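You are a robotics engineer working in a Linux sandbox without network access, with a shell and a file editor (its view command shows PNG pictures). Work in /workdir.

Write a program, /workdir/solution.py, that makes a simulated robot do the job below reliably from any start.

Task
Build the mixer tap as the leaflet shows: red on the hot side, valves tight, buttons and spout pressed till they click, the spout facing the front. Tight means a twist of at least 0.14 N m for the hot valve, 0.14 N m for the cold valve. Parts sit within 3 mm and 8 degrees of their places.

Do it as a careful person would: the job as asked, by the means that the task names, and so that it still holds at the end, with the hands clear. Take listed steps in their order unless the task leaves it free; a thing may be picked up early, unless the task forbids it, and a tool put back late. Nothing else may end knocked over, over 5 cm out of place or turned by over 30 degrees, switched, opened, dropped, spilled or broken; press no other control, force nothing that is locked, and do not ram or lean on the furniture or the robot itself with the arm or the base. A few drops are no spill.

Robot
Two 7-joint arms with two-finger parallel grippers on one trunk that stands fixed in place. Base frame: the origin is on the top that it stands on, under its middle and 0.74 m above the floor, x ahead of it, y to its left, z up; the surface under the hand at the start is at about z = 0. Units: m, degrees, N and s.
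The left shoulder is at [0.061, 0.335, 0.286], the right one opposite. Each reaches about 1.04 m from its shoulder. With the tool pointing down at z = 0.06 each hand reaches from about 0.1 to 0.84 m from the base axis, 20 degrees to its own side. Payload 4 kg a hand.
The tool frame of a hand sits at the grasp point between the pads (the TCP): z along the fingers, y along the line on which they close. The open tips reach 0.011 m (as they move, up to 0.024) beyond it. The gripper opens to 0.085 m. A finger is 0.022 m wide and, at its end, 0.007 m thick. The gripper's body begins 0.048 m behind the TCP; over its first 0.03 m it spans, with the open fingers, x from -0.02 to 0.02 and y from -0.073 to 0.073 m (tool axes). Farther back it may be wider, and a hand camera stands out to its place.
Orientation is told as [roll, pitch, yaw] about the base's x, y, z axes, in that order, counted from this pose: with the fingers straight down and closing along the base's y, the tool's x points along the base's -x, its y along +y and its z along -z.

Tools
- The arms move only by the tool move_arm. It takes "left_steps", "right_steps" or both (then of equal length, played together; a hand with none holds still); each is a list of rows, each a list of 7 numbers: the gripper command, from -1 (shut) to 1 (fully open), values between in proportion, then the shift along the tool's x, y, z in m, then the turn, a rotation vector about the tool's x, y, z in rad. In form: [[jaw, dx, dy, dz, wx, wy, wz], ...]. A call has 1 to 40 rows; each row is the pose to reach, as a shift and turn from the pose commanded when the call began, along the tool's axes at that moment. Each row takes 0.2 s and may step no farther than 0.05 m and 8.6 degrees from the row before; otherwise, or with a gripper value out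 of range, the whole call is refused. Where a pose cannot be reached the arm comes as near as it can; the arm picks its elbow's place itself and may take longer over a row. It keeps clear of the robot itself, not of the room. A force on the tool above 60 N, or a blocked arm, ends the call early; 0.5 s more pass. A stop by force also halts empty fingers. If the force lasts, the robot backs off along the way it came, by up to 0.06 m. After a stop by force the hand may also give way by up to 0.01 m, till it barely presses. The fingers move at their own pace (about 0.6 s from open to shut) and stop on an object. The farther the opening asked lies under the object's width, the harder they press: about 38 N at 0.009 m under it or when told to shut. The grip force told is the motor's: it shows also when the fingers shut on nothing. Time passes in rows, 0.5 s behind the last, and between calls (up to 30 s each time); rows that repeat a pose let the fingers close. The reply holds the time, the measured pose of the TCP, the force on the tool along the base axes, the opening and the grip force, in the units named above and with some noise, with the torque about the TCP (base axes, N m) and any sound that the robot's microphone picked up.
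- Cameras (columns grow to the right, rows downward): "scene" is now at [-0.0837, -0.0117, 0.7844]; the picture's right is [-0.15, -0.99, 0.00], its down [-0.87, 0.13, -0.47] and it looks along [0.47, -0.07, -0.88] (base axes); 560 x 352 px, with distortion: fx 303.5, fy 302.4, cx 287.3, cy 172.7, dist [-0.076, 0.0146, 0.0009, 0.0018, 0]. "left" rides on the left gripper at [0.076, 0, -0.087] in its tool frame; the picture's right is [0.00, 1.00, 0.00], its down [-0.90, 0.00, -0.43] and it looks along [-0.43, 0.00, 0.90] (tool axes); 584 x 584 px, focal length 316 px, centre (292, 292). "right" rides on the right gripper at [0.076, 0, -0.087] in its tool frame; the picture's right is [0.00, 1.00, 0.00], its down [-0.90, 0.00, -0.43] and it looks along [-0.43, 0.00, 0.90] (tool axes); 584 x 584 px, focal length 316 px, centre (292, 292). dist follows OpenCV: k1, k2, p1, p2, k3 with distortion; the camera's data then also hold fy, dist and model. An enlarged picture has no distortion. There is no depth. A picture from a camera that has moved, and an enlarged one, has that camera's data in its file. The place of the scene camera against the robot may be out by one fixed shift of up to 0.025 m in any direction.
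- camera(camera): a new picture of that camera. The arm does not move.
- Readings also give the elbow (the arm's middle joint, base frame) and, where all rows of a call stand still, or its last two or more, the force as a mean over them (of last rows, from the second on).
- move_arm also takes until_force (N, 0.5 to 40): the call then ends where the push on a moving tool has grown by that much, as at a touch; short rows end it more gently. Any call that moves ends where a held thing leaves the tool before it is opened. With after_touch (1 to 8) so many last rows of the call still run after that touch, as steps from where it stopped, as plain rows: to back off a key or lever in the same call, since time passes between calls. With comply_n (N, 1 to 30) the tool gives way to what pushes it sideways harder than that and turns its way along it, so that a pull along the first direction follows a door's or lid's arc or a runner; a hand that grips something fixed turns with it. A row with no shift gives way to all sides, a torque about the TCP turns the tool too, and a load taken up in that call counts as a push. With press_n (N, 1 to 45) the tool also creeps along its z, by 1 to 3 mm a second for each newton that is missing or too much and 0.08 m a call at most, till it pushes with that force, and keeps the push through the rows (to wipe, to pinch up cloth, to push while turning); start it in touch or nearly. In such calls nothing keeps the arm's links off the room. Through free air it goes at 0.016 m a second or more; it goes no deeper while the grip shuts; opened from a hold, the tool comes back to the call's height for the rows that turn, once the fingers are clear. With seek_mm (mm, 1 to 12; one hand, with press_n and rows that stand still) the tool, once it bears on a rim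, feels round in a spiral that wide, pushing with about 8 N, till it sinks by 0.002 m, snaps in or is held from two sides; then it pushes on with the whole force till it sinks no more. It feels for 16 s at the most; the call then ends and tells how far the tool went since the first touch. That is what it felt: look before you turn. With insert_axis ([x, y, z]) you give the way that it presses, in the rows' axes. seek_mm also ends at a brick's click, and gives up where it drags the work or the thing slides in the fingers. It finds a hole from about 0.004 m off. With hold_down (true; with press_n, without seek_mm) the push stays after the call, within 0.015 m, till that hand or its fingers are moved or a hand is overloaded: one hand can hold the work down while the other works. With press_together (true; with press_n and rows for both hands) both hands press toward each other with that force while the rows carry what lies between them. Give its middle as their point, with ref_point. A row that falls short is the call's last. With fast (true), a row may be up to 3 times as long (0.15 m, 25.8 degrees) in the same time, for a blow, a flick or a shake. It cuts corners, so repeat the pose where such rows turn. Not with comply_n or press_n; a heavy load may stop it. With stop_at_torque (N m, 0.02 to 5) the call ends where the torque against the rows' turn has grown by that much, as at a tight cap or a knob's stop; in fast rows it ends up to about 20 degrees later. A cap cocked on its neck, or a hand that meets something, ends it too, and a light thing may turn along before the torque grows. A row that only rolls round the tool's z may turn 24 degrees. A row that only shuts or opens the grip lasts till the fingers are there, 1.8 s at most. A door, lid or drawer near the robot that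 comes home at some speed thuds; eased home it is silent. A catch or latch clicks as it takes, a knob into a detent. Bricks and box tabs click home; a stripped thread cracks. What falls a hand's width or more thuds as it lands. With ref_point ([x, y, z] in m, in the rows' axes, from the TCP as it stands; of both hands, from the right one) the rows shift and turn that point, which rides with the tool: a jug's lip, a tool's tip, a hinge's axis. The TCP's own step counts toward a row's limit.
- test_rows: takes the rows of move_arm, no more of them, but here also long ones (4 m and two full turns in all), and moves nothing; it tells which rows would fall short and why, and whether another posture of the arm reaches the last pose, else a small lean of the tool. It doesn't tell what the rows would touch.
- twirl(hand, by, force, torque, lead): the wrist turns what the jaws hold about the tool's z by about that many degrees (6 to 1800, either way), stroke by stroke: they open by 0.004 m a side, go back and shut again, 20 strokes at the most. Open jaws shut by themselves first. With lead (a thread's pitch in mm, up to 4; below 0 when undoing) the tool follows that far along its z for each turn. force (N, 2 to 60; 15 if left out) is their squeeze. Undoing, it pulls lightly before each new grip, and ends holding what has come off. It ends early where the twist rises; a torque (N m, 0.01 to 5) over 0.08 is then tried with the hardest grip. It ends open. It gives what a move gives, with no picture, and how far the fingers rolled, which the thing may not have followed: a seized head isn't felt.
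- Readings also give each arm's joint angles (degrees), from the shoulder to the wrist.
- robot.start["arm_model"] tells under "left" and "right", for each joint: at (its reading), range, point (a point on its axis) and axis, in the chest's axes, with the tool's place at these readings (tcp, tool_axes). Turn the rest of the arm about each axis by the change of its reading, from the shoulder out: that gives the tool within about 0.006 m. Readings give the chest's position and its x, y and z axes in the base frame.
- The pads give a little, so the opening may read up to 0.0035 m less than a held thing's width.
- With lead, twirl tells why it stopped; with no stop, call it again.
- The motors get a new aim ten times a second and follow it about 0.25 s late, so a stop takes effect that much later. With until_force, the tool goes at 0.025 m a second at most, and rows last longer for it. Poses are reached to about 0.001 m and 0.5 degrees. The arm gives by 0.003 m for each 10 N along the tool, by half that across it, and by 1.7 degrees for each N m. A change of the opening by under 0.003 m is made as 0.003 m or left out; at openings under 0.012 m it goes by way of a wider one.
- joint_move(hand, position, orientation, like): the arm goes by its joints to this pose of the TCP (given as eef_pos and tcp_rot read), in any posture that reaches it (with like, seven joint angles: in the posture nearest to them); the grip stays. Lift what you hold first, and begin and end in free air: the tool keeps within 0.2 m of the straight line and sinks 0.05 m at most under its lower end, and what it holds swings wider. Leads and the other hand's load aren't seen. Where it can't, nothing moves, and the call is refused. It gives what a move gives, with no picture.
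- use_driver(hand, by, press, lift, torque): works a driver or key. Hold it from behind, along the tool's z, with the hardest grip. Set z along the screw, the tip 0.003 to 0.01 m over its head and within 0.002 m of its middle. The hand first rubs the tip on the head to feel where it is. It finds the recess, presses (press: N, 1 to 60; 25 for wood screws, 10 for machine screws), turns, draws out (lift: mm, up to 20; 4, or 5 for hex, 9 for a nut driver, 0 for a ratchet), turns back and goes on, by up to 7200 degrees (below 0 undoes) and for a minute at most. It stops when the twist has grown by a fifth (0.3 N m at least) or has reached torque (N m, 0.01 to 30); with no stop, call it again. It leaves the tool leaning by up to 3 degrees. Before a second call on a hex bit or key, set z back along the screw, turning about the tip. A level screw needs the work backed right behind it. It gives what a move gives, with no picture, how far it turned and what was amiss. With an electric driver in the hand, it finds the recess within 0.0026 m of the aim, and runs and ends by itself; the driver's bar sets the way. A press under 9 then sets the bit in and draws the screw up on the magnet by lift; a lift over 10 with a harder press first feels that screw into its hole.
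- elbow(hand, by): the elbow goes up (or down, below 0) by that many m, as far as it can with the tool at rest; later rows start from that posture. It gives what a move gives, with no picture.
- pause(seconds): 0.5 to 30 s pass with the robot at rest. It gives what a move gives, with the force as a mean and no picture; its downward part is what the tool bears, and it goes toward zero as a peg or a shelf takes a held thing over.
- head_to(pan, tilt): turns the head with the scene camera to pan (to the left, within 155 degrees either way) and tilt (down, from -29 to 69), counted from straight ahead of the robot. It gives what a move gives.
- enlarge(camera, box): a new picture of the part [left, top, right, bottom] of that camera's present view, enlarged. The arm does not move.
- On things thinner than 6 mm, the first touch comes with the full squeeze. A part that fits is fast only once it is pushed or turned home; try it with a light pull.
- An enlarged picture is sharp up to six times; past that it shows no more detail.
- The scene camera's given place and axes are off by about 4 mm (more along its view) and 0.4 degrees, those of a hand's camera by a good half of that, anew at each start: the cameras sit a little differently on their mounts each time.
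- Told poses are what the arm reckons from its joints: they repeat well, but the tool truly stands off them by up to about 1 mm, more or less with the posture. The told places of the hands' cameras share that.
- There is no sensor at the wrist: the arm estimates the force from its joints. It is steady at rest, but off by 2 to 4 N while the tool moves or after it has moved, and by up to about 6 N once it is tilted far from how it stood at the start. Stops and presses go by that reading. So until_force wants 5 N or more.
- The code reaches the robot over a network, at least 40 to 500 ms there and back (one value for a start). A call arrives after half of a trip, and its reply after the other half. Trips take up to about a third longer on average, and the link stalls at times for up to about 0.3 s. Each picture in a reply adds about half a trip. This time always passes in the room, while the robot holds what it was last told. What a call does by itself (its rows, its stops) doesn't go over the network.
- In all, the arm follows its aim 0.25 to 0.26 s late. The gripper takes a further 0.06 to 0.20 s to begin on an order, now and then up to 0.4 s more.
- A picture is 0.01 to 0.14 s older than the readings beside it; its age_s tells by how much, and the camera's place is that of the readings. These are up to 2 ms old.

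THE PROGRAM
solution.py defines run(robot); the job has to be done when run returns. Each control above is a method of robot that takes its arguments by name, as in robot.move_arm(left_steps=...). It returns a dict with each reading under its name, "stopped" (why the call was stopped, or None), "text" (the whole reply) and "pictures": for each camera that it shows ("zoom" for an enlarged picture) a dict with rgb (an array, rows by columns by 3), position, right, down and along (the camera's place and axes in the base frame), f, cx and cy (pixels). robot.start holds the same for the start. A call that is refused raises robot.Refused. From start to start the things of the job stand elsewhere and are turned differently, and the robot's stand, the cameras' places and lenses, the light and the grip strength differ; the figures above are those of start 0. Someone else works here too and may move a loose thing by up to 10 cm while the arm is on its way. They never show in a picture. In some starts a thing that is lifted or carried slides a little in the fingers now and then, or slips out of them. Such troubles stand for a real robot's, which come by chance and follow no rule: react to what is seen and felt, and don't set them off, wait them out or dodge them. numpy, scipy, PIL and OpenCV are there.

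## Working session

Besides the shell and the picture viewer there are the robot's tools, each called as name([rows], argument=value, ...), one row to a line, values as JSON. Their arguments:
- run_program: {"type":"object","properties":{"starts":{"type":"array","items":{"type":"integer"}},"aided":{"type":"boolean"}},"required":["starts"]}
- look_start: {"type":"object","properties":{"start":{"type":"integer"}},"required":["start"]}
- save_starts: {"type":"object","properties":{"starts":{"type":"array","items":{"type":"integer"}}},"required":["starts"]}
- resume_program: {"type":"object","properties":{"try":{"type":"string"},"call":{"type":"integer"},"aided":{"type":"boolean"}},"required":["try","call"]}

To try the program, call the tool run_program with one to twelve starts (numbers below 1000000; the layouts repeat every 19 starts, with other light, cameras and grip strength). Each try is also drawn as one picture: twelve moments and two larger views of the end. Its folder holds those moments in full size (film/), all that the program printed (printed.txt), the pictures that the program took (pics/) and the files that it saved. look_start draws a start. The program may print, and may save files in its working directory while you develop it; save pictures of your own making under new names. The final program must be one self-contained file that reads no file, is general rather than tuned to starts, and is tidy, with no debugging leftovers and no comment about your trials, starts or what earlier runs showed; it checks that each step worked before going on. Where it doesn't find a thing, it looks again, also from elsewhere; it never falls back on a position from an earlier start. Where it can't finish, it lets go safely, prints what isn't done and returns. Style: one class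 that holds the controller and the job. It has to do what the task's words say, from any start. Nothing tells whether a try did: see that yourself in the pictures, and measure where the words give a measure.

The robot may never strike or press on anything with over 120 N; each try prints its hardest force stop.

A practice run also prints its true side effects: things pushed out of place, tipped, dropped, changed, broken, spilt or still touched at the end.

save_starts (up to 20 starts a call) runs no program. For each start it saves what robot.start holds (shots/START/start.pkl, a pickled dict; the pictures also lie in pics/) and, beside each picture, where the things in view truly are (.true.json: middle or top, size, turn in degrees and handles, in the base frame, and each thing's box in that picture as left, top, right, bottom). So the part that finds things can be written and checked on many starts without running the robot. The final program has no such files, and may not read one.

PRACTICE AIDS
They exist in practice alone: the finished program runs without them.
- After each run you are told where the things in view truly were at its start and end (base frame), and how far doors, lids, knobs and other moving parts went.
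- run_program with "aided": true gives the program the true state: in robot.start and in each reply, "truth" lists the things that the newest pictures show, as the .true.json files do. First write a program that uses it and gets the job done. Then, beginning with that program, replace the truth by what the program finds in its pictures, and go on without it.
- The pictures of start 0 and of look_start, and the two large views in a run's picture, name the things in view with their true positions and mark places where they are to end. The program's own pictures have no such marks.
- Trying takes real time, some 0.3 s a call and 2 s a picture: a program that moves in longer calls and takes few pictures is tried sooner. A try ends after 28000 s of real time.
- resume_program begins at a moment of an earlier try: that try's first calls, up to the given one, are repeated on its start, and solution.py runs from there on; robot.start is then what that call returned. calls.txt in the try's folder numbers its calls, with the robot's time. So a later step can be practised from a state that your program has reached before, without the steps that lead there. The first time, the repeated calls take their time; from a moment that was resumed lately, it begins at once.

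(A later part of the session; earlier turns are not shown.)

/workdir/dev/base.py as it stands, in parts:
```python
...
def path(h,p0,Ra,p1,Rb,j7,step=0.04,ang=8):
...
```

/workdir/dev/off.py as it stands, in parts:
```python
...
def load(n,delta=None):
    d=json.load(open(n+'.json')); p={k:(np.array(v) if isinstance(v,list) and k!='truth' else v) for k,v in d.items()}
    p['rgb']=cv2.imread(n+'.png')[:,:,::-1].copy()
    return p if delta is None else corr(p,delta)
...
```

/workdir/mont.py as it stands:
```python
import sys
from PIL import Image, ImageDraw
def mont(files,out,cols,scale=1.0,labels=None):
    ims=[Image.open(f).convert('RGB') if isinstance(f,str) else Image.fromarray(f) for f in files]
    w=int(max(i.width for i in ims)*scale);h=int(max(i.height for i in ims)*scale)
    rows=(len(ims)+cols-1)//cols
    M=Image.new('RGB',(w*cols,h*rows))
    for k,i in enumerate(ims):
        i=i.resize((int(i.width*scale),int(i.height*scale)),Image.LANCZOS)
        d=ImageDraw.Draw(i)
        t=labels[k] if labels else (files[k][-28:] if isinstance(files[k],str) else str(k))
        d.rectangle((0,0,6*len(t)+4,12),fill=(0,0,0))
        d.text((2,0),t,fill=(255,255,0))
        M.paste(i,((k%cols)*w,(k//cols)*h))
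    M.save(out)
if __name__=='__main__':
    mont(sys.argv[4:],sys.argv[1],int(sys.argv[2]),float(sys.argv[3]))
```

```bash
cd /workdir && cat dev/vis.py dev/mod.py dev/off.py
```

```text
def frame(axis):
    z=unit(axis); x=unit(np.cross([0,1.,0] if abs(z[1])<0.9 else [1.,0,0],z))
    return np.stack([x,np.cross(z,x),z],1)
def sample(im,uv):
    n=uv.size//2
    grid=np.zeros((-(-n//1024)*1024,2),np.float32); grid[:n]=uv.reshape(-1,2)-0.5
    out=cv2.remap(im,grid.reshape(-1,1024,2),None,cv2.INTER_LINEAR)
    return out.reshape(len(grid),-1)[:n].reshape(*uv.shape[:-1],-1)
class View:
    def __init__(s,p,delta=np.zeros(6)):
        s.rgb=p['rgb']; s.f=p['f']; s.c=np.array([p['cx'],p['cy']])
        s.told=(np.array(p['position']),np.array([p['right'],p['down'],p['along']]))
        s.C,s.A=s.mounted(delta); s.fields={}
    def mounted(s,d):
        C,A=s.told
        return C+d[:3]@A,Rot.from_rotvec(d[3:6]).as_matrix().T@A
    def pixel(s,q): return s.c+s.f*q[...,:2]/q[...,2:]
    def project(s,X): return s.pixel((X-s.C)@s.A.T)
    def ray(s,uv): return unit(np.r_[(np.asarray(uv)-s.c)/s.f,1]@s.A)
    def at_height(s,uv,z):
        d=s.ray(uv); return s.C+d*(z-s.C[2])/d[2]
    def scale(s,X): return s.f/((X-s.C)@s.A[2])
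    def field(s,blur=0):
        k=round(2*np.log2(max(blur,0.5)))
        if 'raw' not in s.fields:
            im=cv2.GaussianBlur(16*np.sqrt(s.rgb.astype(np.float32)+4),(0,0),0.8)
            gx,gy=cv2.Scharr(im,-1,1,0)/32,cv2.Scharr(im,-1,0,1)/32
            xx,yy,xy=(gx*gx).sum(2),(gy*gy).sum(2),(gx*gy).sum(2)
            e=xx+yy; norm=cv2.GaussianBlur(e,(0,0),2.0)+0.3*e+3*np.median(e)+1
            s.fields['raw']=np.dstack([(xx-yy)/norm,2*xy/norm])
        if k<=-2: return s.fields['raw']
        if k not in s.fields: s.fields[k]=cv2.GaussianBlur(s.fields['raw'],(0,0),2**(k/2))*np.sqrt(1+2.**k)
        return s.fields[k]
class Shape:
    CELL=0.0005
    def __init__(s,pieces,gap=0.002):
        rims,sides,box=[],[],[]
        s.pieces=[]
        for prof,origin,axis in pieces:
            w=np.array([v[2] if len(v)>2 else 1 for v in prof],float)
            P=np.array([v[:2] for v in prof])/1000; o=np.array(origin)/1000; F=frame(axis)
            d=np.roll(P,-1,0)-P; N=unit(np.c_[d[:,1],-d[:,0]])
            s.pieces.append((P,o,F))
            for i,(r,z) in enumerate(P):
                t=np.linspace(0,2*np.pi,max(12,int(2*np.pi*r/gap)),endpoint=False)[:,None]
                e=np.cos(t)*F[:,0]+np.sin(t)*F[:,1]; pts=o+r*e+z*F[:,2]; box.append(pts)
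                if r>0 and w[i]>0:
                    b=unit(N[i]+N[i-1])
                    rims.append(np.c_[pts,np.cross(F[:,2],e),b[0]*e+b[1]*F[:,2],np.full(len(t),w[i])])
                n=int(np.linalg.norm(d[i])/gap+0.4)
                if N[i,0]>0.1:
                    sides+=[np.r_[P[i]+d[i]*(k+0.5)/n,N[i],o,F.T.ravel()] for k in range(n)]
        s.rims=np.concatenate(rims); s.sides=np.array(sides).reshape(-1,16); s.hull=np.concatenate(box)
        s.lo=s.hull.min(0)-0.002; s.hi=s.hull.max(0)+0.002; s.solid=None
    def fill(s):
        s.solid=np.zeros(((s.hi-s.lo)/s.CELL).astype(int)+1,bool)
        for P,o,F in s.pieces:
            z0=P[:,1].min()-0.001; tab=np.zeros((int((P[:,1].max()-z0)*1e4)+20,int(P[:,0].max()*1e4)+20),np.uint8)
            cv2.fillPoly(tab,[np.round((P-[0,z0])*1e4).astype(np.int32)],1)
            ends=o+np.outer([P[:,1].min(),P[:,1].max()],F[:,2]); pad=P[:,0].max()*np.sqrt(1.0001-F[:,2]**2)
            a=np.maximum((ends.min(0)-pad-s.lo)/s.CELL,0).astype(int); b=np.minimum((ends.max(0)+pad-s.lo)/s.CELL+1,s.solid.shape).astype(int)
            g=np.ix_(*[(s.lo[k]+(np.arange(a[k],b[k])+0.5)*s.CELL-o[k]).astype(np.float32) for k in range(3)])
            z=sum(g[k]*np.float32(F[k,2]) for k in range(3)); r=np.sqrt(np.maximum(sum(v*v for v in g)-z*z,0))
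            s.solid[a[0]:b[0],a[1]:b[1],a[2]:b[2]]|=tab[np.clip(((z-z0)*1e4).astype(int),0,len(tab)-1),np.minimum((r*1e4).astype(int),tab.shape[1]-1)]>0
    def hides(s,pts,eye,steps=np.arange(0.0005,0.06,0.0012)):
        if s.solid is None: s.fill()
        q=((pts-s.lo)[:,None]+unit(eye-pts)[:,None]*steps[:,None])/s.CELL
        i=np.clip(q.astype(np.int32),0,np.array(s.solid.shape)-1)
        return s.solid[i[...,0],i[...,1],i[...,2]].any(1)
    def edges(s,eye):
        r,z,nr,nz=s.sides[:,:4].T; o=s.sides[:,4:7]; X,Y,Z=s.sides[:,7:10],s.sides[:,10:13],s.sides[:,13:]
        cx,cy,cz=(((eye-o)*k).sum(1) for k in (X,Y,Z))
        cos=(nr*r-nz*(cz-z))/(nr*np.hypot(cx,cy)+1e-9); out=[s.rims]
        for sign in (1,-1):
            t=(np.arctan2(cy,cx)+sign*np.arccos(np.clip(cos,-1,1)))[:,None]; e=np.cos(t)*X+np.sin(t)*Y
            out.append(np.c_[o+r[:,None]*e+z[:,None]*Z,nr[:,None]*Z-nz[:,None]*e,nr[:,None]*e+nz[:,None]*Z,np.ones(len(r))][abs(cos)<0.97])
        E=np.concatenate(out)
        return E[~s.hides(E[:,:3]+0.0006*E[:,6:9],eye)]
def outline(shape,view,R,t,hidden=None):
    """R,t: object in the camera frame"""
    E=shape.edges(-t@R); q=E[:,:3]@R.T+t; uv=view.pixel(q)
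    d=view.pixel(q+1e-4*E[:,3:6]@R.T)-uv; L=np.linalg.norm(d,axis=1)
    w=E[:,9]*np.minimum(L*q[:,2]/view.f*1e4,1)
    ok=(uv>3).all(1)&(uv<np.array(view.rgb.shape[1::-1])-3).all(1)&(w>0.05)
    if hidden is not None: ok&=~hidden(view,q)
    return E[ok,:3],uv[ok],(d[:,::-1]*[1,-1]/(L[:,None]+1e-9))[ok],w[ok],view.f/q[ok,2]
def twice(n): return np.c_[n[:,0]**2-n[:,1]**2,2*n[:,0]*n[:,1]]
def align(shape,views,place,x,spread,widths=(2.0,0.8,0.3),hidden=None):
    x=np.array(x,float); x0=x.copy(); spread=np.asarray(spread,float); steps=np.linspace(-3,3,31)
    for width in widths:
        width=width/1000; Js,Ts,Ws=[],[],[]
        for v in views:
            R,t=place(x,v); P,uv,n,w,sc=outline(shape,v,R,t,hidden)
            if len(P)<8: continue
            J=[]
            for k in range(len(x)):
                R2,t2=place(x+1e-5*np.eye(len(x))[k],v); J.append(((v.pixel(P@R2.T+t2)-uv)*n).sum(1)/sc*1e5)
            F=sample(v.field(0.15*width*sc.mean()),uv[:,None]+(n*sc[:,None])[:,None]*(steps*width)[:,None])
            Js.append(np.array(J).T); Ws.append(w); Ts.append(np.maximum((F*twice(n)[:,None]).sum(2),0)**2)
        if not Js: return x,0.
        J,T,W=np.concatenate(Js)/width,np.concatenate(Ts),np.concatenate(Ws); dx=np.zeros(len(x))
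        for sg in (1.2,1,0.8,0.7,0.6,0.5,0.45,0.4,0.4,0.4):
            K=T*np.exp(-0.5*((steps-(J@dx)[:,None])/sg)**2); m=K.sum(1)
            goal=(K@steps)/(m+1e-9); w=W*m/(m+0.3)/sg**2*0.1
            dx=np.linalg.solve((J.T*w)@J+np.diag(spread**-2),(J.T*w)@goal+(x0-x)/spread**2)
        x=x+dx
    return x,support(shape,views,place,x,hidden)
def support(shape,views,place,x,hidden=None):
    out=[]
    for v in views:
        P,uv,n,w,sc=outline(shape,v,*place(x,v),hidden)
        if len(P)>=8: out.append(np.average(np.minimum((sample(v.field(0.0002*sc.mean()),uv)*twice(n)).sum(1),1),weights=w))
    return float(np.mean(out)) if out else 0.
def posed(R0_,p0):
    def pose(x): return Rot.from_rotvec(x[3:6]).as_matrix()@R0_,p0+x[:3]
    def place(x,v):
        R,p=pose(x); return v.A@R,v.A@(p-v.C)
    return pose,place
def draw(shape,v,R,t,hidden=None,k=1,im=None):
    im=cv2.resize(v.rgb,None,fx=k,fy=k,interpolation=cv2.INTER_CUBIC) if im is None else im
    for u in outline(shape,v,R,t,hidden)[1]: cv2.circle(im,tuple(((u*k-0.5)*16).astype(int).tolist()),14,(0,255,0),-1,cv2.LINE_AA,4)
    return im
Z=(0,0,1)
SEAT=[(8.5,46,0),(19,46,0),(19,64.5),(17.5,66),(11,66,0.7),(11,68.3,0.7),(10.5,68.8,0.7),(9,68.8),(8.5,68.3)]
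SOCK=[(8.5,46,0),(16,46,0),(16,76.8),(14.8,78),(9.7,78),(8.5,76.8)]
DOT=[(0,37.9),(6.5,37.9,0),(6.5,38,2),(0,38)]
def tip(w): return 0.011+(np.sqrt(0.057**2-(w/2-0.0049)**2)-0.0428)*13/14
exec(open('/workdir/dev/base.py').read())
import sys; sys.path.insert(0,'/workdir')
from mont import mont
from scipy.optimize import least_squares
from scipy import ndimage as ndi
def load(n,delta=None):
    d=json.load(open(n+'.json')); p={k:(np.array(v) if isinstance(v,list) and k!='truth' else v) for k,v in d.items()}
    p['rgb']=cv2.imread(n+'.png')[:,:,::-1].copy()
    return p if delta is None else corr(p,delta)
def corr(p,d):
    A=np.array([p['right'],p['down'],p['along']]); q=dict(p)
    q['position']=p['position']+d[:3]@A
    q['right'],q['down'],q['along']=Rot.from_rotvec(d[3:6]).as_matrix().T@A
    return q
def back(p,u,z):
    d=p['along']+p['right']*(u[0]-p['cx'])/p['f']+p['down']*(u[1]-p['cy'])/p['f']
    return p['position']+d*(z-p['position'][2])/d[2]
def grads(p,s=0.8):
    if 'g' not in p:
        im=cv2.GaussianBlur(np.sqrt(p['rgb'].astype(np.float32))*16,(0,0),s)
        p['g']=(cv2.Sobel(im,cv2.CV_32F,1,0)/8,cv2.Sobel(im,cv2.CV_32F,0,1)/8)
    return p['g']
def samp(im,u):
    sh=u.shape[:-1]; u=(u.reshape(-1,2)-0.5).astype(np.float32); n=len(u); m=-(-n//1000)*1000
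    u=np.concatenate([u,np.zeros((m-n,2),np.float32)]).reshape(-1,1000,2)
    return cv2.remap(im,u,None,cv2.INTER_LINEAR).reshape(m,-1)[:n].reshape(*sh,-1)
def hough(V,c,rs,zs,A=np.eye(3),n=48,g0=4):
    t=np.arange(n)*2*np.pi/n; e=np.cos(t)[:,None]*A[:,0]+np.sin(t)[:,None]*A[:,1]; tg=np.cross(A[:,2],e)
    P=c+rs[None,:,None,None]*e+zs[:,None,None,None]*A[:,2]; S=0
    for p in V:
        gx,gy=grads(p); u=proj(p,P); d=unit(proj(p,P+1e-4*tg)-u)
        g=np.linalg.norm(samp(gx,u)*d[...,1:]-samp(gy,u)*d[...,:1],axis=-1); S=S+(g/(g+g0)).mean(-1)
    return S/len(V)
def peaks(S,rs,zs,k=10):
    m=(S==ndi.maximum_filter(S,5)); i=np.argwhere(m); i=i[np.argsort(-S[m])[:k]]
    return [(round(rs[b]*1e3,2),round(zs[a]*1e3,2),round(float(S[a,b]),2)) for a,b in i]
```

```bash
cd /workdir && cat dev/e5.py; cat mont.py; cat shots/0/*scene*.true.json 2>/dev/null | head -c 3000; ls shots/0 shots/0/pics
```

```text
def brief(b,h,tag):
    r=b.last
    print(tag,h[0],r['clock'],r[h+'_eef_pos'],r[h+'_tcp_rot'],'F',r[h+'_ft_force'],'op',r[h+'_opening'],r[h+'_finger_force'],'J',[round(j) for j in r[h+'_joint angles']])
    t=[l[:150] for l in b.last['text'].split('\n') if not l.startswith(('left_','right_','chest','head','clock','left j','right j'))]
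    if t: print('     ',t)
def exact(b,h,p,R=None,**kw):
    if R is None: R=b.R(h)
    b.go(h,p,R,hold=2,**kw)
    if np.linalg.norm(b.pos(h)-p)>0.0004 and not b.last['stopped']: b.go(h,p,R,hold=1)
def truth(robot,name,side):
    return max([t for t in robot.start['truth'] if t['name']==name],key=lambda t:side*t['centre'][1])
def calib(b,h,O):
    sg=1 if h=='left' else -1; V=[]
    body=Shape([(SOCK,(0,0,0),Z),(SEAT,(0,76,0),Z),(SEAT,(0,-76,0),Z)])
    for k,(z,y) in enumerate(((0.16,0),(0.16,180),(0.25,180),(0.25,90))):
        b.go(h,O+[0,sg*0.05,z],down(sg*y),hold=2); V.append(View(shot(b,h,O+[0,sg*0.04,0.06],0.075,f'cal{h}{k}')))
    def place(x,v):
        C,A=v.mounted(x[:6]); return A@rz(np.degrees(x[9])),A@(O+x[6:9]-C)
    x,sc=align(body,V,place,np.zeros(10),[.003]*3+[.005]*3+[.002,.002,.0005,.002],widths=(3,2,1.5,1,0.6,0.4)); print('CAL',h,(x*1e3).round(2),sc)
    return x
def show(b,name):
    X=np.array([0.35,0.0,0.235])
    b.go('left',b.pos('left')*[1,1,0]+[0,0,0.2])
    for k,p in enumerate((0,-55)):
        R=down(270,p); b.go('left',X-0.025*R[:,2],R,hold=2); brief(b,'left',name+' show'); shot(b,'right',X,0.035,f'{name}{k}')
def pick(b,h,xy,ztip,w,yaw,name,wide=0.02):
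    p=np.r_[xy,ztip+tip(w)]
    if b.pos(h)[2]<0.17: b.go(h,b.pos(h)*[1,1,0]+[0,0,0.18])
    b.go(h,p*[1,1,0]+[0,0,0.17],down(yaw),w=min(0.085,w+wide)); b.go(h,p+[0,0,0.02]); exact(b,h,p,down(yaw),step=0.01); brief(b,h,name+' at')
    b.grip(h,0); brief(b,h,name+' grip')
    b.go(h,p+[0,0,0.13],step=0.02,hold=1); brief(b,h,name+' up'); shot(b,h,b.pos(h)-[0,0,0.02],0.04,name+'h')
def put(b,h,xy,ztip,w,yaw,name,above=0.03,over=0.003):
    p=np.r_[xy,ztip+tip(w)]
    b.go(h,p*[1,1,0]+[0,0,max(0.17,p[2]+above)],down(yaw)); exact(b,h,p+[0,0,above],down(yaw),step=0.02); brief(b,h,name+' over')
    b.go(h,p-[0,0,over],down(yaw),step=0.003,until_force=7); brief(b,h,name+' down'); print('   miss mm',(b.pos(h)-p).round(4)*1e3)
def tell(b,name,X):
    print('   TRUE',[(t['name'],t['centre'],t['yaw'],t['tilt']) for t in b.last['truth'] if np.linalg.norm(np.array(t['centre'][:2])-X[:2])<0.05])
def leave(b,h,w,name,X):
    b.grip(h,w); b.go(h,b.pos(h)+[0,0,0.06],hold=1); shot(b,h,X,0.05,name+'p'); tell(b,name,X)

def jm(b,h,p,R,sw=0):
    q=joints(h,p,R,sw); t=b.last['clock']; q0=np.array(b.last[h+'_joint angles'])
    b.up(b.r.joint_move(hand=h,position=[float(x) for x in p],orientation=[float(x) for x in R2rpy(R)],like=[float(x) for x in q])); brief(b,h,'jm'); print('   like',q.round(),'dq',(q-q0).round(),'dt',round(b.last['clock']-t,1))
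def run(robot):
    b=B(robot); O=np.array(truth(robot,'tap body',1)['centre'])*[1,1,0]
    if abs(O[1]-0.04)<0.01:
        home(b,'right',[0.40,-0.38,0.3],-90)
        h='left'; x=calib(b,h,O); e=x[6:8]; seat=O[:2]+e+[0,0.076]
        T=lambda n,s=1:np.array(truth(robot,n,s)['centre'][:2])+e
        pick(b,h,T('fibre washer'),0.0212,0.034,90,'washer'); put(b,h,seat,0.0662,0.034,90,'washer',0.015,0.001); leave(b,h,0.05,'washer',np.r_[seat,0.068])
        pick(b,h,T('hot valve'),0.034,0.028,180,'valve'); put(b,h,seat,0.08,0.028,180,'valve')
        for i in range(3):
            b.up(robot.twirl(hand='left',by=1500,force=15,torque=0.2,lead=1.5)); brief(b,h,'twirl'); shot(b,h,np.r_[seat,0.09],0.04,'tw'); tell(b,'',seat)
            if b.last['stopped']: break
        b.grip(h,0); print(b.last['left_moment'])
        for i in range(16):
            b.up(robot.move_arm(left_steps=[[-1,0,0,0,0,0,np.radians(1.5 if i<8 else 4)]]*3)); brief(b,h,'turn'); print(b.last['left_moment']); shot(b,h,np.r_[seat,0.09],0.04,'tw'); tell(b,'',seat)
        b.grip(h,0.05)
        return
    home(b,'left',[0.40,0.38,0.3],90); home(b,'right',[0.40,-0.3,0.3],-90)
    h='right'; x=calib(b,h,O); e=x[6:8]; O=O+np.r_[e,0]
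    T=lambda n,s=1:np.array(truth(robot,n,s)['centre'][:2])+e
    pick(b,h,T('spout ring'),0.014,0.048,-90,'ring')
    put(b,h,O[:2],0.050,0.048,-90,'ring',0.04);leave(b,h,0.062,'ring',O+[0,0,0.06])
    G=O+[0.0905,0.059,0.03]
    for k,(y,pt) in enumerate(((-90,25),(-90,0),(-30,0))):
        aim(b,h,G+[0.03,0,0],0.26,y,pt); shot(b,h,G+[0.04,-0.01,0],0.115,f'spoutv{k}')
    R=down(-90,50); p=G-R[:,2]*0.012
    b.go(h,p+[0,0,0.13],R,w=0.042,hold=1); b.go(h,p-0.04*R[:,2],R,hold=1); b.pic(h,'spouta'); exact(b,h,p,R,step=0.01); brief(b,h,'spout at'); b.grip(h,0); brief(b,h,'grip')
    b.go(h,p+[0,0,0.05],R,step=0.01); b.go(h,p+[0,0,0.24],R,hold=1); brief(b,h,'up'); b.pic(h,'spouth'); print([t for t in b.last['truth'] if t['name']=='spout'])
    R=down(90,-40); G=O+[0,0,0.078+0.083]; p=G-R[:,2]*0.012
    jm(b,h,p+[0.0,0,0.12],R); exact(b,h,p+[0,0,0.015],R,step=0.02); brief(b,h,'over'); b.pic(h,'spouto'); shot(b,h,O+[0,0,0.1],0.05,'spoutoz'); tell(b,'',O-[0.04,0,0])
    b.up(robot.head_to(pan=0,tilt=62)); pp=b.pic('scene'); c=proj(pp,O+[0,0,0.1]); b.zoom('scene',[c[0]-47,c[1]-30,c[0]+47,c[1]+30],'spouts')
    b.go(h,p-[0,0,0.025],R,step=0.003,until_force=7); brief(b,h,'down'); print('   miss mm',(b.pos(h)-p).round(4)*1e3)
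    for f in (10,18,26,34):
        b.up(robot.move_arm(right_steps=[[-1,0,0,0,0,0,0]]*8,press_n=f,insert_axis=[float(v) for v in R.T@[0,0,-1]])); brief(b,h,'press'); print('   miss mm',(b.pos(h)-p).round(4)*1e3)
        if 'heard' in b.last['text']: break
    b.grip(h,0.045); b.go(h,b.pos(h)-0.06*R[:,2],R); b.pic(h,'spoutp');tell(b,'',O-[0.04,0,0])
import sys
from PIL import Image, ImageDraw
def mont(files,out,cols,scale=1.0,labels=None):
    ims=[Image.open(f).convert('RGB') if isinstance(f,str) else Image.fromarray(f) for f in files]
    w=int(max(i.width for i in ims)*scale);h=int(max(i.height for i in ims)*scale)
    rows=(len(ims)+cols-1)//cols
    M=Image.new('RGB',(w*cols,h*rows))
    for k,i in enumerate(ims):
        i=i.resize((int(i.width*scale),int(i.height*scale)),Image.LANCZOS)
        d=ImageDraw.Draw(i)
        t=labels[k] if labels else (files[k][-28:] if isinstance(files[k],str) else str(k))
        d.rectangle((0,0,6*len(t)+4,12),fill=(0,0,0))
        d.text((2,0),t,fill=(255,255,0))
        M.paste(i,((k%cols)*w,(k//cols)*h))
    M.save(out)
if __name__=='__main__':
    mont(sys.argv[4:],sys.argv[1],int(sys.argv[2]),float(sys.argv[3]))
shots/0:
pics
start.pkl

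shots/0/pics:
000_left.json
000_left.png
000_left.true.json
000_right.json
000_right.png
000_right.true.json
000_scene.json
000_scene.png
000_scene.true.json
```

```bash
cd /workdir && python3 -c "
import json,pickle
t=json.load(open('shots/0/pics/000_scene.true.json'))
print(type(t))
for x in (t if isinstance(t,list) else t.get('things',t)): print(x)
s=pickle.load(open('shots/0/start.pkl','rb'))
print(s.keys()); print(s['arm_model']['left']); print({k:v for k,v in s['pictures']['scene'].items() if k!='rgb'})
"; grep -n heard runs/006_start6/printed.txt runs/006_start11/printed.txt | head; ls runs/006_start8 runs/006_start12
```

```text
<class 'dict'>
{'name': 'fibre washer', 'centre': [0.24, 0.175, 0.023], 'size': [0.034, 0.034, 0.004], 'yaw': -90.0, 'tilt': 0, 'foot_top_z': [0.021, 0.025], 'box': [189, 208, 202, 221]}
{'name': 'valve cover', 'centre': [0.336, 0.346, 0.031], 'size': [0.047, 0.047, 0.047], 'yaw': -148.0, 'tilt': 24, 'foot_top_z': [-0.004, 0.065], 'box': [122, 180, 146, 201]}
{'name': 'cross handle', 'centre': [0.454, 0.337, 0.016], 'size': [0.057, 0.057, 0.018], 'yaw': -164.0, 'tilt': 45, 'foot_top_z': [-0.019, 0.05], 'box': [135, 147, 147, 163]}
{'name': 'fibre washer', 'centre': [0.24, -0.195, 0.023], 'size': [0.034, 0.034, 0.004], 'yaw': -90.0, 'tilt': 0, 'foot_top_z': [0.021, 0.025], 'box': [328, 189, 340, 200]}
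{'name': 'valve cover', 'centre': [0.222, -0.347, 0.036], 'size': [0.047, 0.047, 0.047], 'yaw': 136.0, 'tilt': 0, 'foot_top_z': [0.012, 0.059], 'box': [380, 181, 401, 202]}
{'name': 'cross handle', 'centre': [0.309, -0.346, 0.021], 'size': [0.057, 0.057, 0.018], 'yaw': -36.0, 'tilt': 0, 'foot_top_z': [0.012, 0.03], 'box': [370, 157, 390, 174]}
{'name': 'spout ring', 'centre': [0.434, -0.128, 0.019], 'size': [0.048, 0.048, 0.014], 'yaw': -75.0, 'tilt': 0, 'foot_top_z': [0.012, 0.026], 'box': [289, 133, 305, 148]}
{'name': 'hot valve', 'centre': [0.315, 0.175, 0.046], 'size': [0.03, 0.03, 0.063], 'yaw': -90.0, 'tilt': 0, 'foot_top_z': [0.014, 0.077], 'box': [188, 179, 200, 193]}
{'name': 'hot button', 'centre': [0.405, 0.219, 0.018], 'size': [0.021, 0.021, 0.012], 'yaw': 5.0, 'tilt': 0, 'foot_top_z': [0.012, 0.024], 'box': [176, 160, 184, 168]}
{'name': 'cold valve', 'centre': [0.315, -0.195, 0.046], 'size': [0.03, 0.03, 0.063], 'yaw': -90.0, 'tilt': 0, 'foot_top_z': [0.014, 0.077], 'box': [323, 159, 334, 174]}
{'name': 'cold button', 'centre': [0.405, -0.27, 0.018], 'size': [0.021, 0.021, 0.012], 'yaw': -90.0, 'tilt': 0, 'foot_top_z': [0.012, 0.024], 'box': [342, 138, 350, 146]}
{'name': 'spout', 'centre': [0.4, 0.037, 0.03], 'size': [0.027, 0.114, 0.19], 'yaw': 20.0, 'tilt': 90, 'foot_top_z': [0.016, 0.044], 'box': [210, 137, 275, 175]}
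{'name': 'tap leaflet', 'centre': [0.6, -0.028, 0.133], 'size': [0.42, 0.193, 0.265], 'yaw': -90.0, 'tilt': 0, 'foot_top_z': [0.0, 0.265], 'box': [166, 17, 328, 137]}
{'name': 'tap parts board', 'centre': [0.325, -0.01, 0.014], 'size': [0.68, 0.26, 0.028], 'yaw': -90.0, 'tilt': 0, 'foot_top_z': [0.0, 0.028], 'box': [138, 128, 392, 242]}
{'name': 'tap body', 'centre': [0.265, -0.01, 0.045], 'size': [0.25, 0.09, 0.066], 'yaw': -90.0, 'tilt': 0, 'foot_top_z': [0.012, 0.078], 'box': [216, 173, 313, 219]}
dict_keys(['stopped', 'text', 'clock', 'left_eef_pos', 'left_tcp_rot', 'left_ft_force', 'left_moment', 'left_opening', 'left_finger_force', 'left_joint angles', 'left_elbow', 'right_eef_pos', 'right_tcp_rot', 'right_ft_force', 'right_moment', 'right_opening', 'right_finger_force', 'right_joint angles', 'right_elbow', 'chest position', 'chest axes', 'head pan, tilt', 'pictures', 'arm_model'])
{'at': [15.07, 35.17, -26.85, 58.33, 15.03, 89.54, 142.32], 'range': [[-175.0, 175.0], [-126.0, 126.0], [-175.0, 175.0], [2.0, 145.0], [-175.0, 175.0], [-117.0, 117.0], [-175.0, 175.0]], 'point': [[0.06, 0.33, -0.1283], [0.0614, 0.3352, 0.0], [0.1801, 0.3098, 0.172], [0.2933, 0.2735, 0.3457], [0.4545, 0.1412, 0.3456], [0.5382, 0.0763, 0.3447], [0.538, 0.0761, 0.1773]], 'axis': [[0.0, 0.0, -1.0], [0.26, 0.9656, 0.0], [0.5561, -0.1497, 0.8175], [0.5885, 0.7655, -0.2602], [0.7914, -0.6112, -0.0082], [0.6112, 0.7914, -0.0008], [-0.0006, -0.0006, -1.0]], 'slides': [False, False, False, False, False, False, False], 'tcp': [0.5379, 0.076, 0.0352], 'tool_axes': [[-1.0, 0.0001, 0.0006], [0.0001, 1.0, -0.0006], [-0.0006, -0.0006, -1.0]]}
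{'position': array([-0.0837, -0.0117,  0.7844]), 'right': array([-0.1513, -0.9885,  0.    ]), 'down': array([-0.87  ,  0.1332, -0.4747]), 'along': array([ 0.4693, -0.0718, -0.8801]), 'f': 303.5, 'cx': 287.3, 'cy': 172.7, 'fy': 302.4, 'dist': array([-0.076 ,  0.0146,  0.0009,  0.0018,  0.    ]), 'model': 'radial', 'age_s': 0.028}
runs/006_start12:
calls.txt
calright0.json
calright0.png
calright1.json
calright1.png
calright2.json
calright2.png
calright3.json
calright3.png
film
film.png
pics
printed.txt
ringh.json
ringh.png
ringp.json
ringp.png
solution.py
spouta.json
spouta.png
spouth.json
spouth.png
spoutv0.json
spoutv0.png
spoutv1.json
spoutv1.png
spoutv2.json
spoutv2.png

runs/006_start8:
calls.txt
calright0.json
calright0.png
calright1.json
calright1.png
calright2.json
calright2.png
calright3.json
calright3.png
film
film.png
pics
printed.txt
ringh.json
ringh.png
ringp.json
ringp.png
solution.py
spouta.json
spouta.png
spouth.json
spouth.png
spouto.json
spouto.png
spoutoz.json
spoutoz.png
spoutp.json
spoutp.png
spouts.json
spouts.png
spoutv0.json
spoutv0.png
spoutv1.json
spoutv1.png
spoutv2.json
spoutv2.png
```

```bash
cd /workdir && python3 mont.py v/sc.png 3 1.0 shots/{0,1,2,3,4,5,6,7,10,12,16,17}/pics/000_scene.png
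```

```text
(no output)
```

View /workdir/v/sc.png

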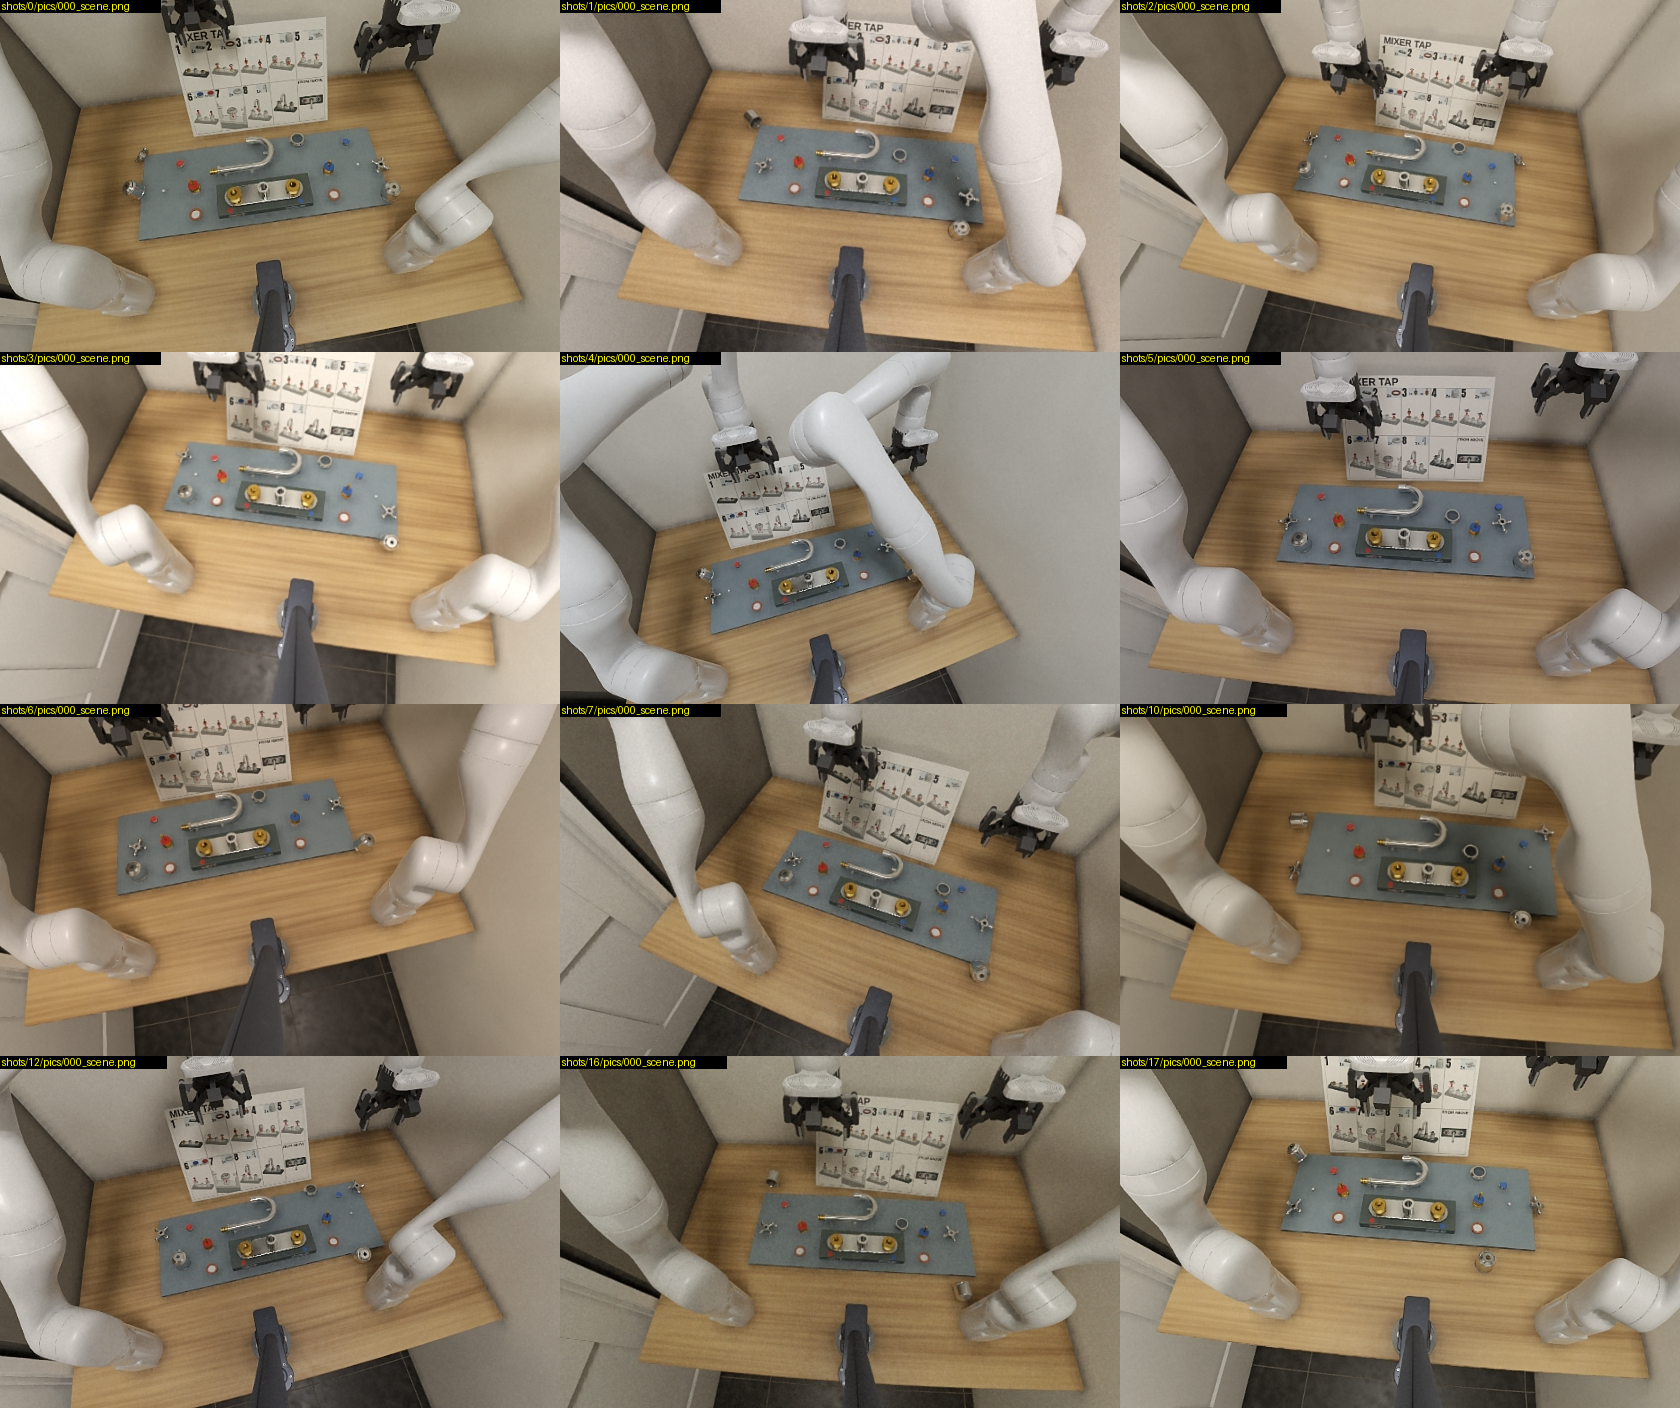

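```bash
cd /workdir && python3 -c "
import json,pickle,numpy as np
for s in range(19):
    T={}
    for c in ('scene','left','right'):
        for x in json.load(open(f'shots/{s}/pics/000_{c}.true.json')): T[(x['name'],tuple(x['centre']))]=x
    O=[x for x in T.values() if x['name']=='tap body'][0]['centre']
    st=pickle.load(open(f'shots/{s}/start.pkl','rb'))
    print(s,O[:2],' '.join(f\"{x['name'].split()[-1][:3]}({x['centre'][0]*1e3:.0f},{x['centre'][1]*1e3:.0f},{x['centre'][2]*1e3:.0f};{x['yaw']:.0f}/{x['tilt']})\" for x in sorted(T.values(),key=lambda x:x['name']) if x['name'] in('valve cover','cross handle','spout ring')))
"; python3 mont.py v/a.png 4 0.75 runs/006_start8/spout{v0,v1,v2,a,h,o,oz,p}.png
```

```text
Traceback (most recent call last):
  File "<string>", line 6, in <module>
    for x in json.load(open(f'shots/{s}/pics/000_{c}.true.json')): T[(x['name'],tuple(x['centre']))]=x
                                                                      ~^^^^^^^^
TypeError: string indices must be integers, not 'str'
```

View /workdir/v/a.png

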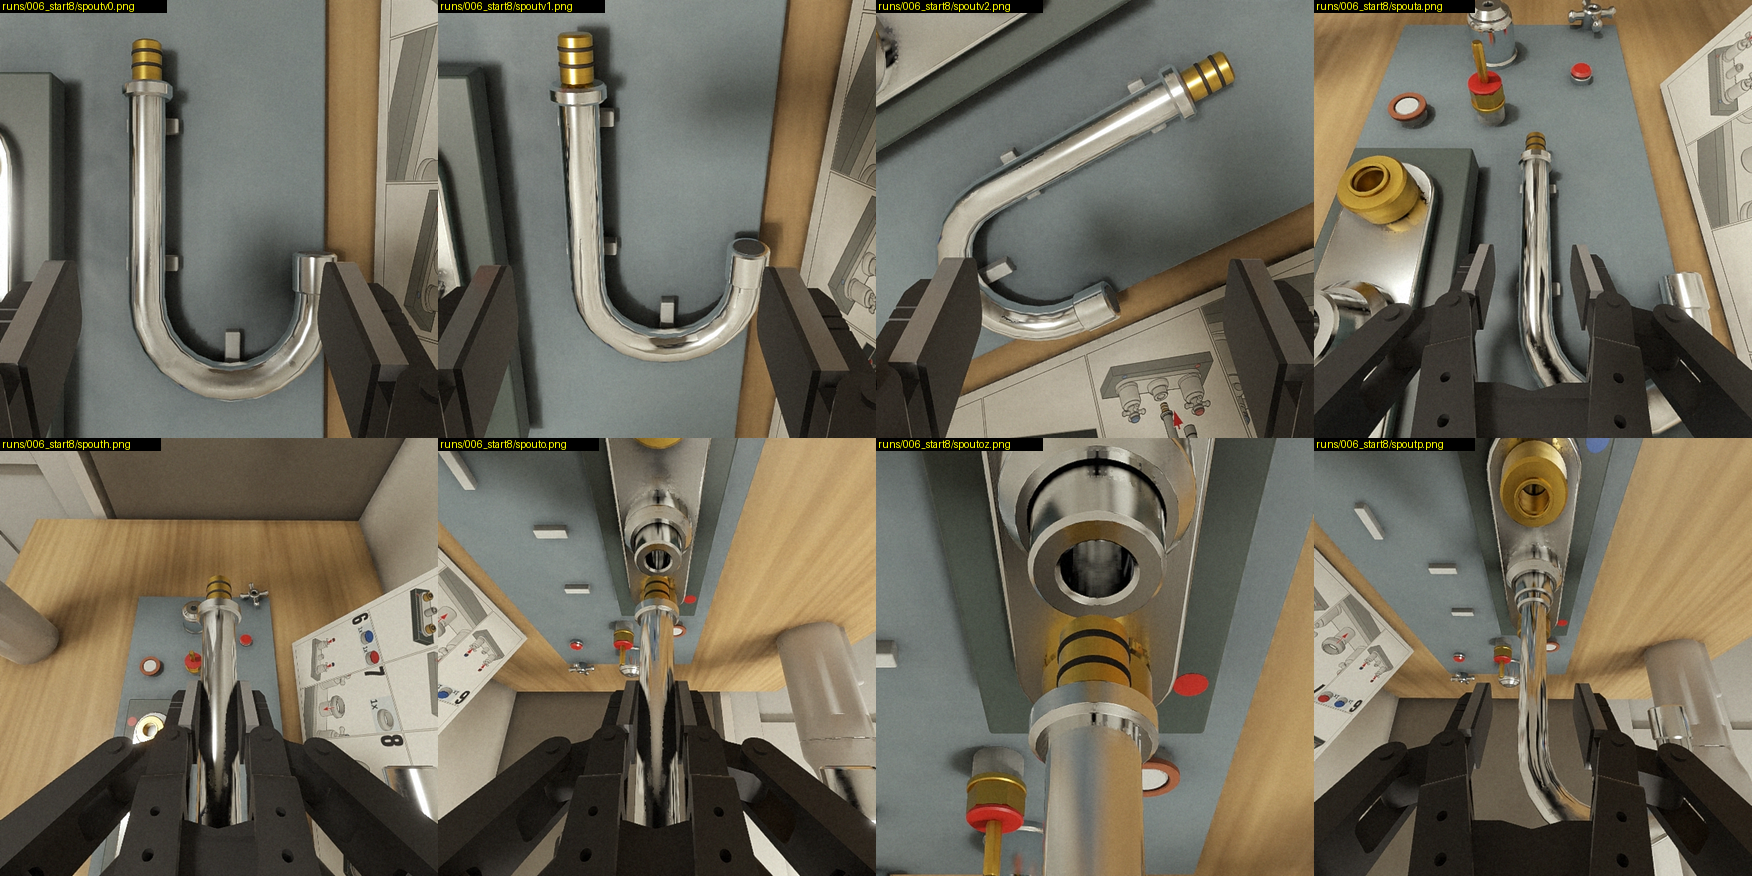

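```bash
cd /workdir && cat > dev/tr.py <<'E'
import json
def things(s):
    T={}
    for c in ('scene','left','right'):
        t=json.load(open(f'/workdir/shots/{s}/pics/000_{c}.true.json'))
        for x in (t if isinstance(t,list) else t['things']): T[(x['name'],tuple(x['centre']))]=x
    return list(T.values())
E
python3 -c "
import sys; sys.path.insert(0,'dev')
from tr import *
for s in range(19):
    T=things(s)
    O=[x for x in T if x['name']=='tap body'][0]['centre']
    print(s,O[:2],' '.join(f\"{x['name'].split()[-1][:3]}({x['centre'][0]*1e3:.0f},{x['centre'][1]*1e3:.0f},{x['centre'][2]*1e3:.0f};{x['yaw']:.0f}/{x['tilt']})\" for x in sorted(T,key=lambda x:x['name']) if x['name'] in('valve cover','cross handle','spout ring')))
"; python3 -c "
import json; t=json.load(open('/workdir/shots/0/pics/000_scene.true.json')); print({k:v for k,v in t.items() if k!='things'})"
```

```text
0 [0.265, -0.01] han(454,337,16;-164/45) han(309,-346,21;-36/0) rin(434,-128,19;-75/0) cov(336,346,31;-148/24) cov(222,-347,36;136/0)
1 [0.265, -0.01] han(301,279,21;164/0) han(263,-310,21;-106/0) rin(380,-115,19;22/0) cov(469,357,23;137/90) cov(167,-276,24;105/0)
2 [0.315, 0.09] han(439,444,11;112/13) han(480,-264,14;160/37) rin(485,-63,19;168/0) cov(308,405,36;-7/0) cov(275,-214,36;-114/0)
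3 [0.315, 0.09] han(436,421,21;170/0) han(326,-221,21;49/0) rin(478,-25,19;-32/0) cov(295,365,36;-90/0) cov(228,-220,30;55/22)
4 [0.265, -0.01] han(317,318,21;-89/0) han(325,-321,21;150/0) rin(391,-153,19;-135/0) cov(405,346,31;74/23) cov(191,-369,29;40/16)
5 [0.315, 0.04] han(361,373,21;4/0) han(399,-224,21;-80/0) rin(412,-87,19;-81/0) cov(295,315,36;-90/0) cov(286,-271,36;150/0)
6 [0.315, 0.04] han(375,315,21;-110/0) han(400,-280,21;137/0) rin(477,-58,19;142/0) cov(295,315,36;-90/0) cov(251,-322,29;96/17)
7 [0.315, 0.09] han(372,384,21;-56/0) han(363,-218,21;171/0) rin(435,-87,19;178/0) cov(295,365,36;-90/0) cov(219,-224,33;42/42)
8 [0.315, 0.09] han(472,426,21;-80/0) han(471,-242,21;64/0) rin(468,-25,19;83/0) cov(362,367,36;-51/0) cov(298,-170,36;-177/0)
9 [0.315, -0.06] han(392,242,21;82/0) han(408,-394,21;-33/0) rin(502,-221,19;-13/0) cov(295,215,36;-90/0) cov(298,-382,36;-7/0)
10 [0.265, -0.01] han(257,344,14;156/36) han(440,-333,21;92/0) rin(355,-123,19;94/0) cov(413,373,23;-177/90) cov(170,-245,29;-7/16)
11 [0.315, 0.04] han(457,375,21;-90/0) han(410,-298,21;-174/0) rin(474,-64,19;-81/0) cov(349,289,36;93/0) cov(254,-261,36;52/0)
12 [0.265, -0.06] han(395,267,21;45/0) han(420,-389,21;-94/0) rin(446,-234,19;-175/0) cov(283,209,36;-176/0) cov(174,-311,30;-25/19)
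13 [0.315, 0.04] han(350,392,15;-86/31) han(382,-251,22;-70/3) rin(457,-55,19;-4/0) cov(295,315,36;-90/0) cov(223,-229,30;5/18)
14 [0.315, 0.04] han(457,389,16;-31/42) han(386,-273,21;80/0) rin(429,-100,19;-123/0) cov(323,367,36;-134/0) cov(201,-197,24;-20/0)
15 [0.315, 0.09] han(516,394,16;-95/32) han(429,-235,21;-122/0) rin(471,-77,19;-130/0) cov(295,365,36;-90/0) cov(249,-249,31;-165/23)
16 [0.265, -0.01] han(312,292,21;-45/0) han(325,-285,21;-70/0) rin(352,-133,19;180/0) cov(512,307,23;-96/90) cov(142,-298,23;-83/90)
17 [0.315, 0.04] han(311,354,21;150/0) han(379,-312,15;-73/32) rin(472,-151,19;8/0) cov(493,392,30;141/21) cov(199,-165,24;-20/0)
18 [0.265, -0.01] han(423,314,21;70/0) han(385,-360,16;8/33) rin(421,-141,19;100/0) cov(321,299,36;25/0) cov(237,-369,30;23/20)
{'time_s': 0.0}
```

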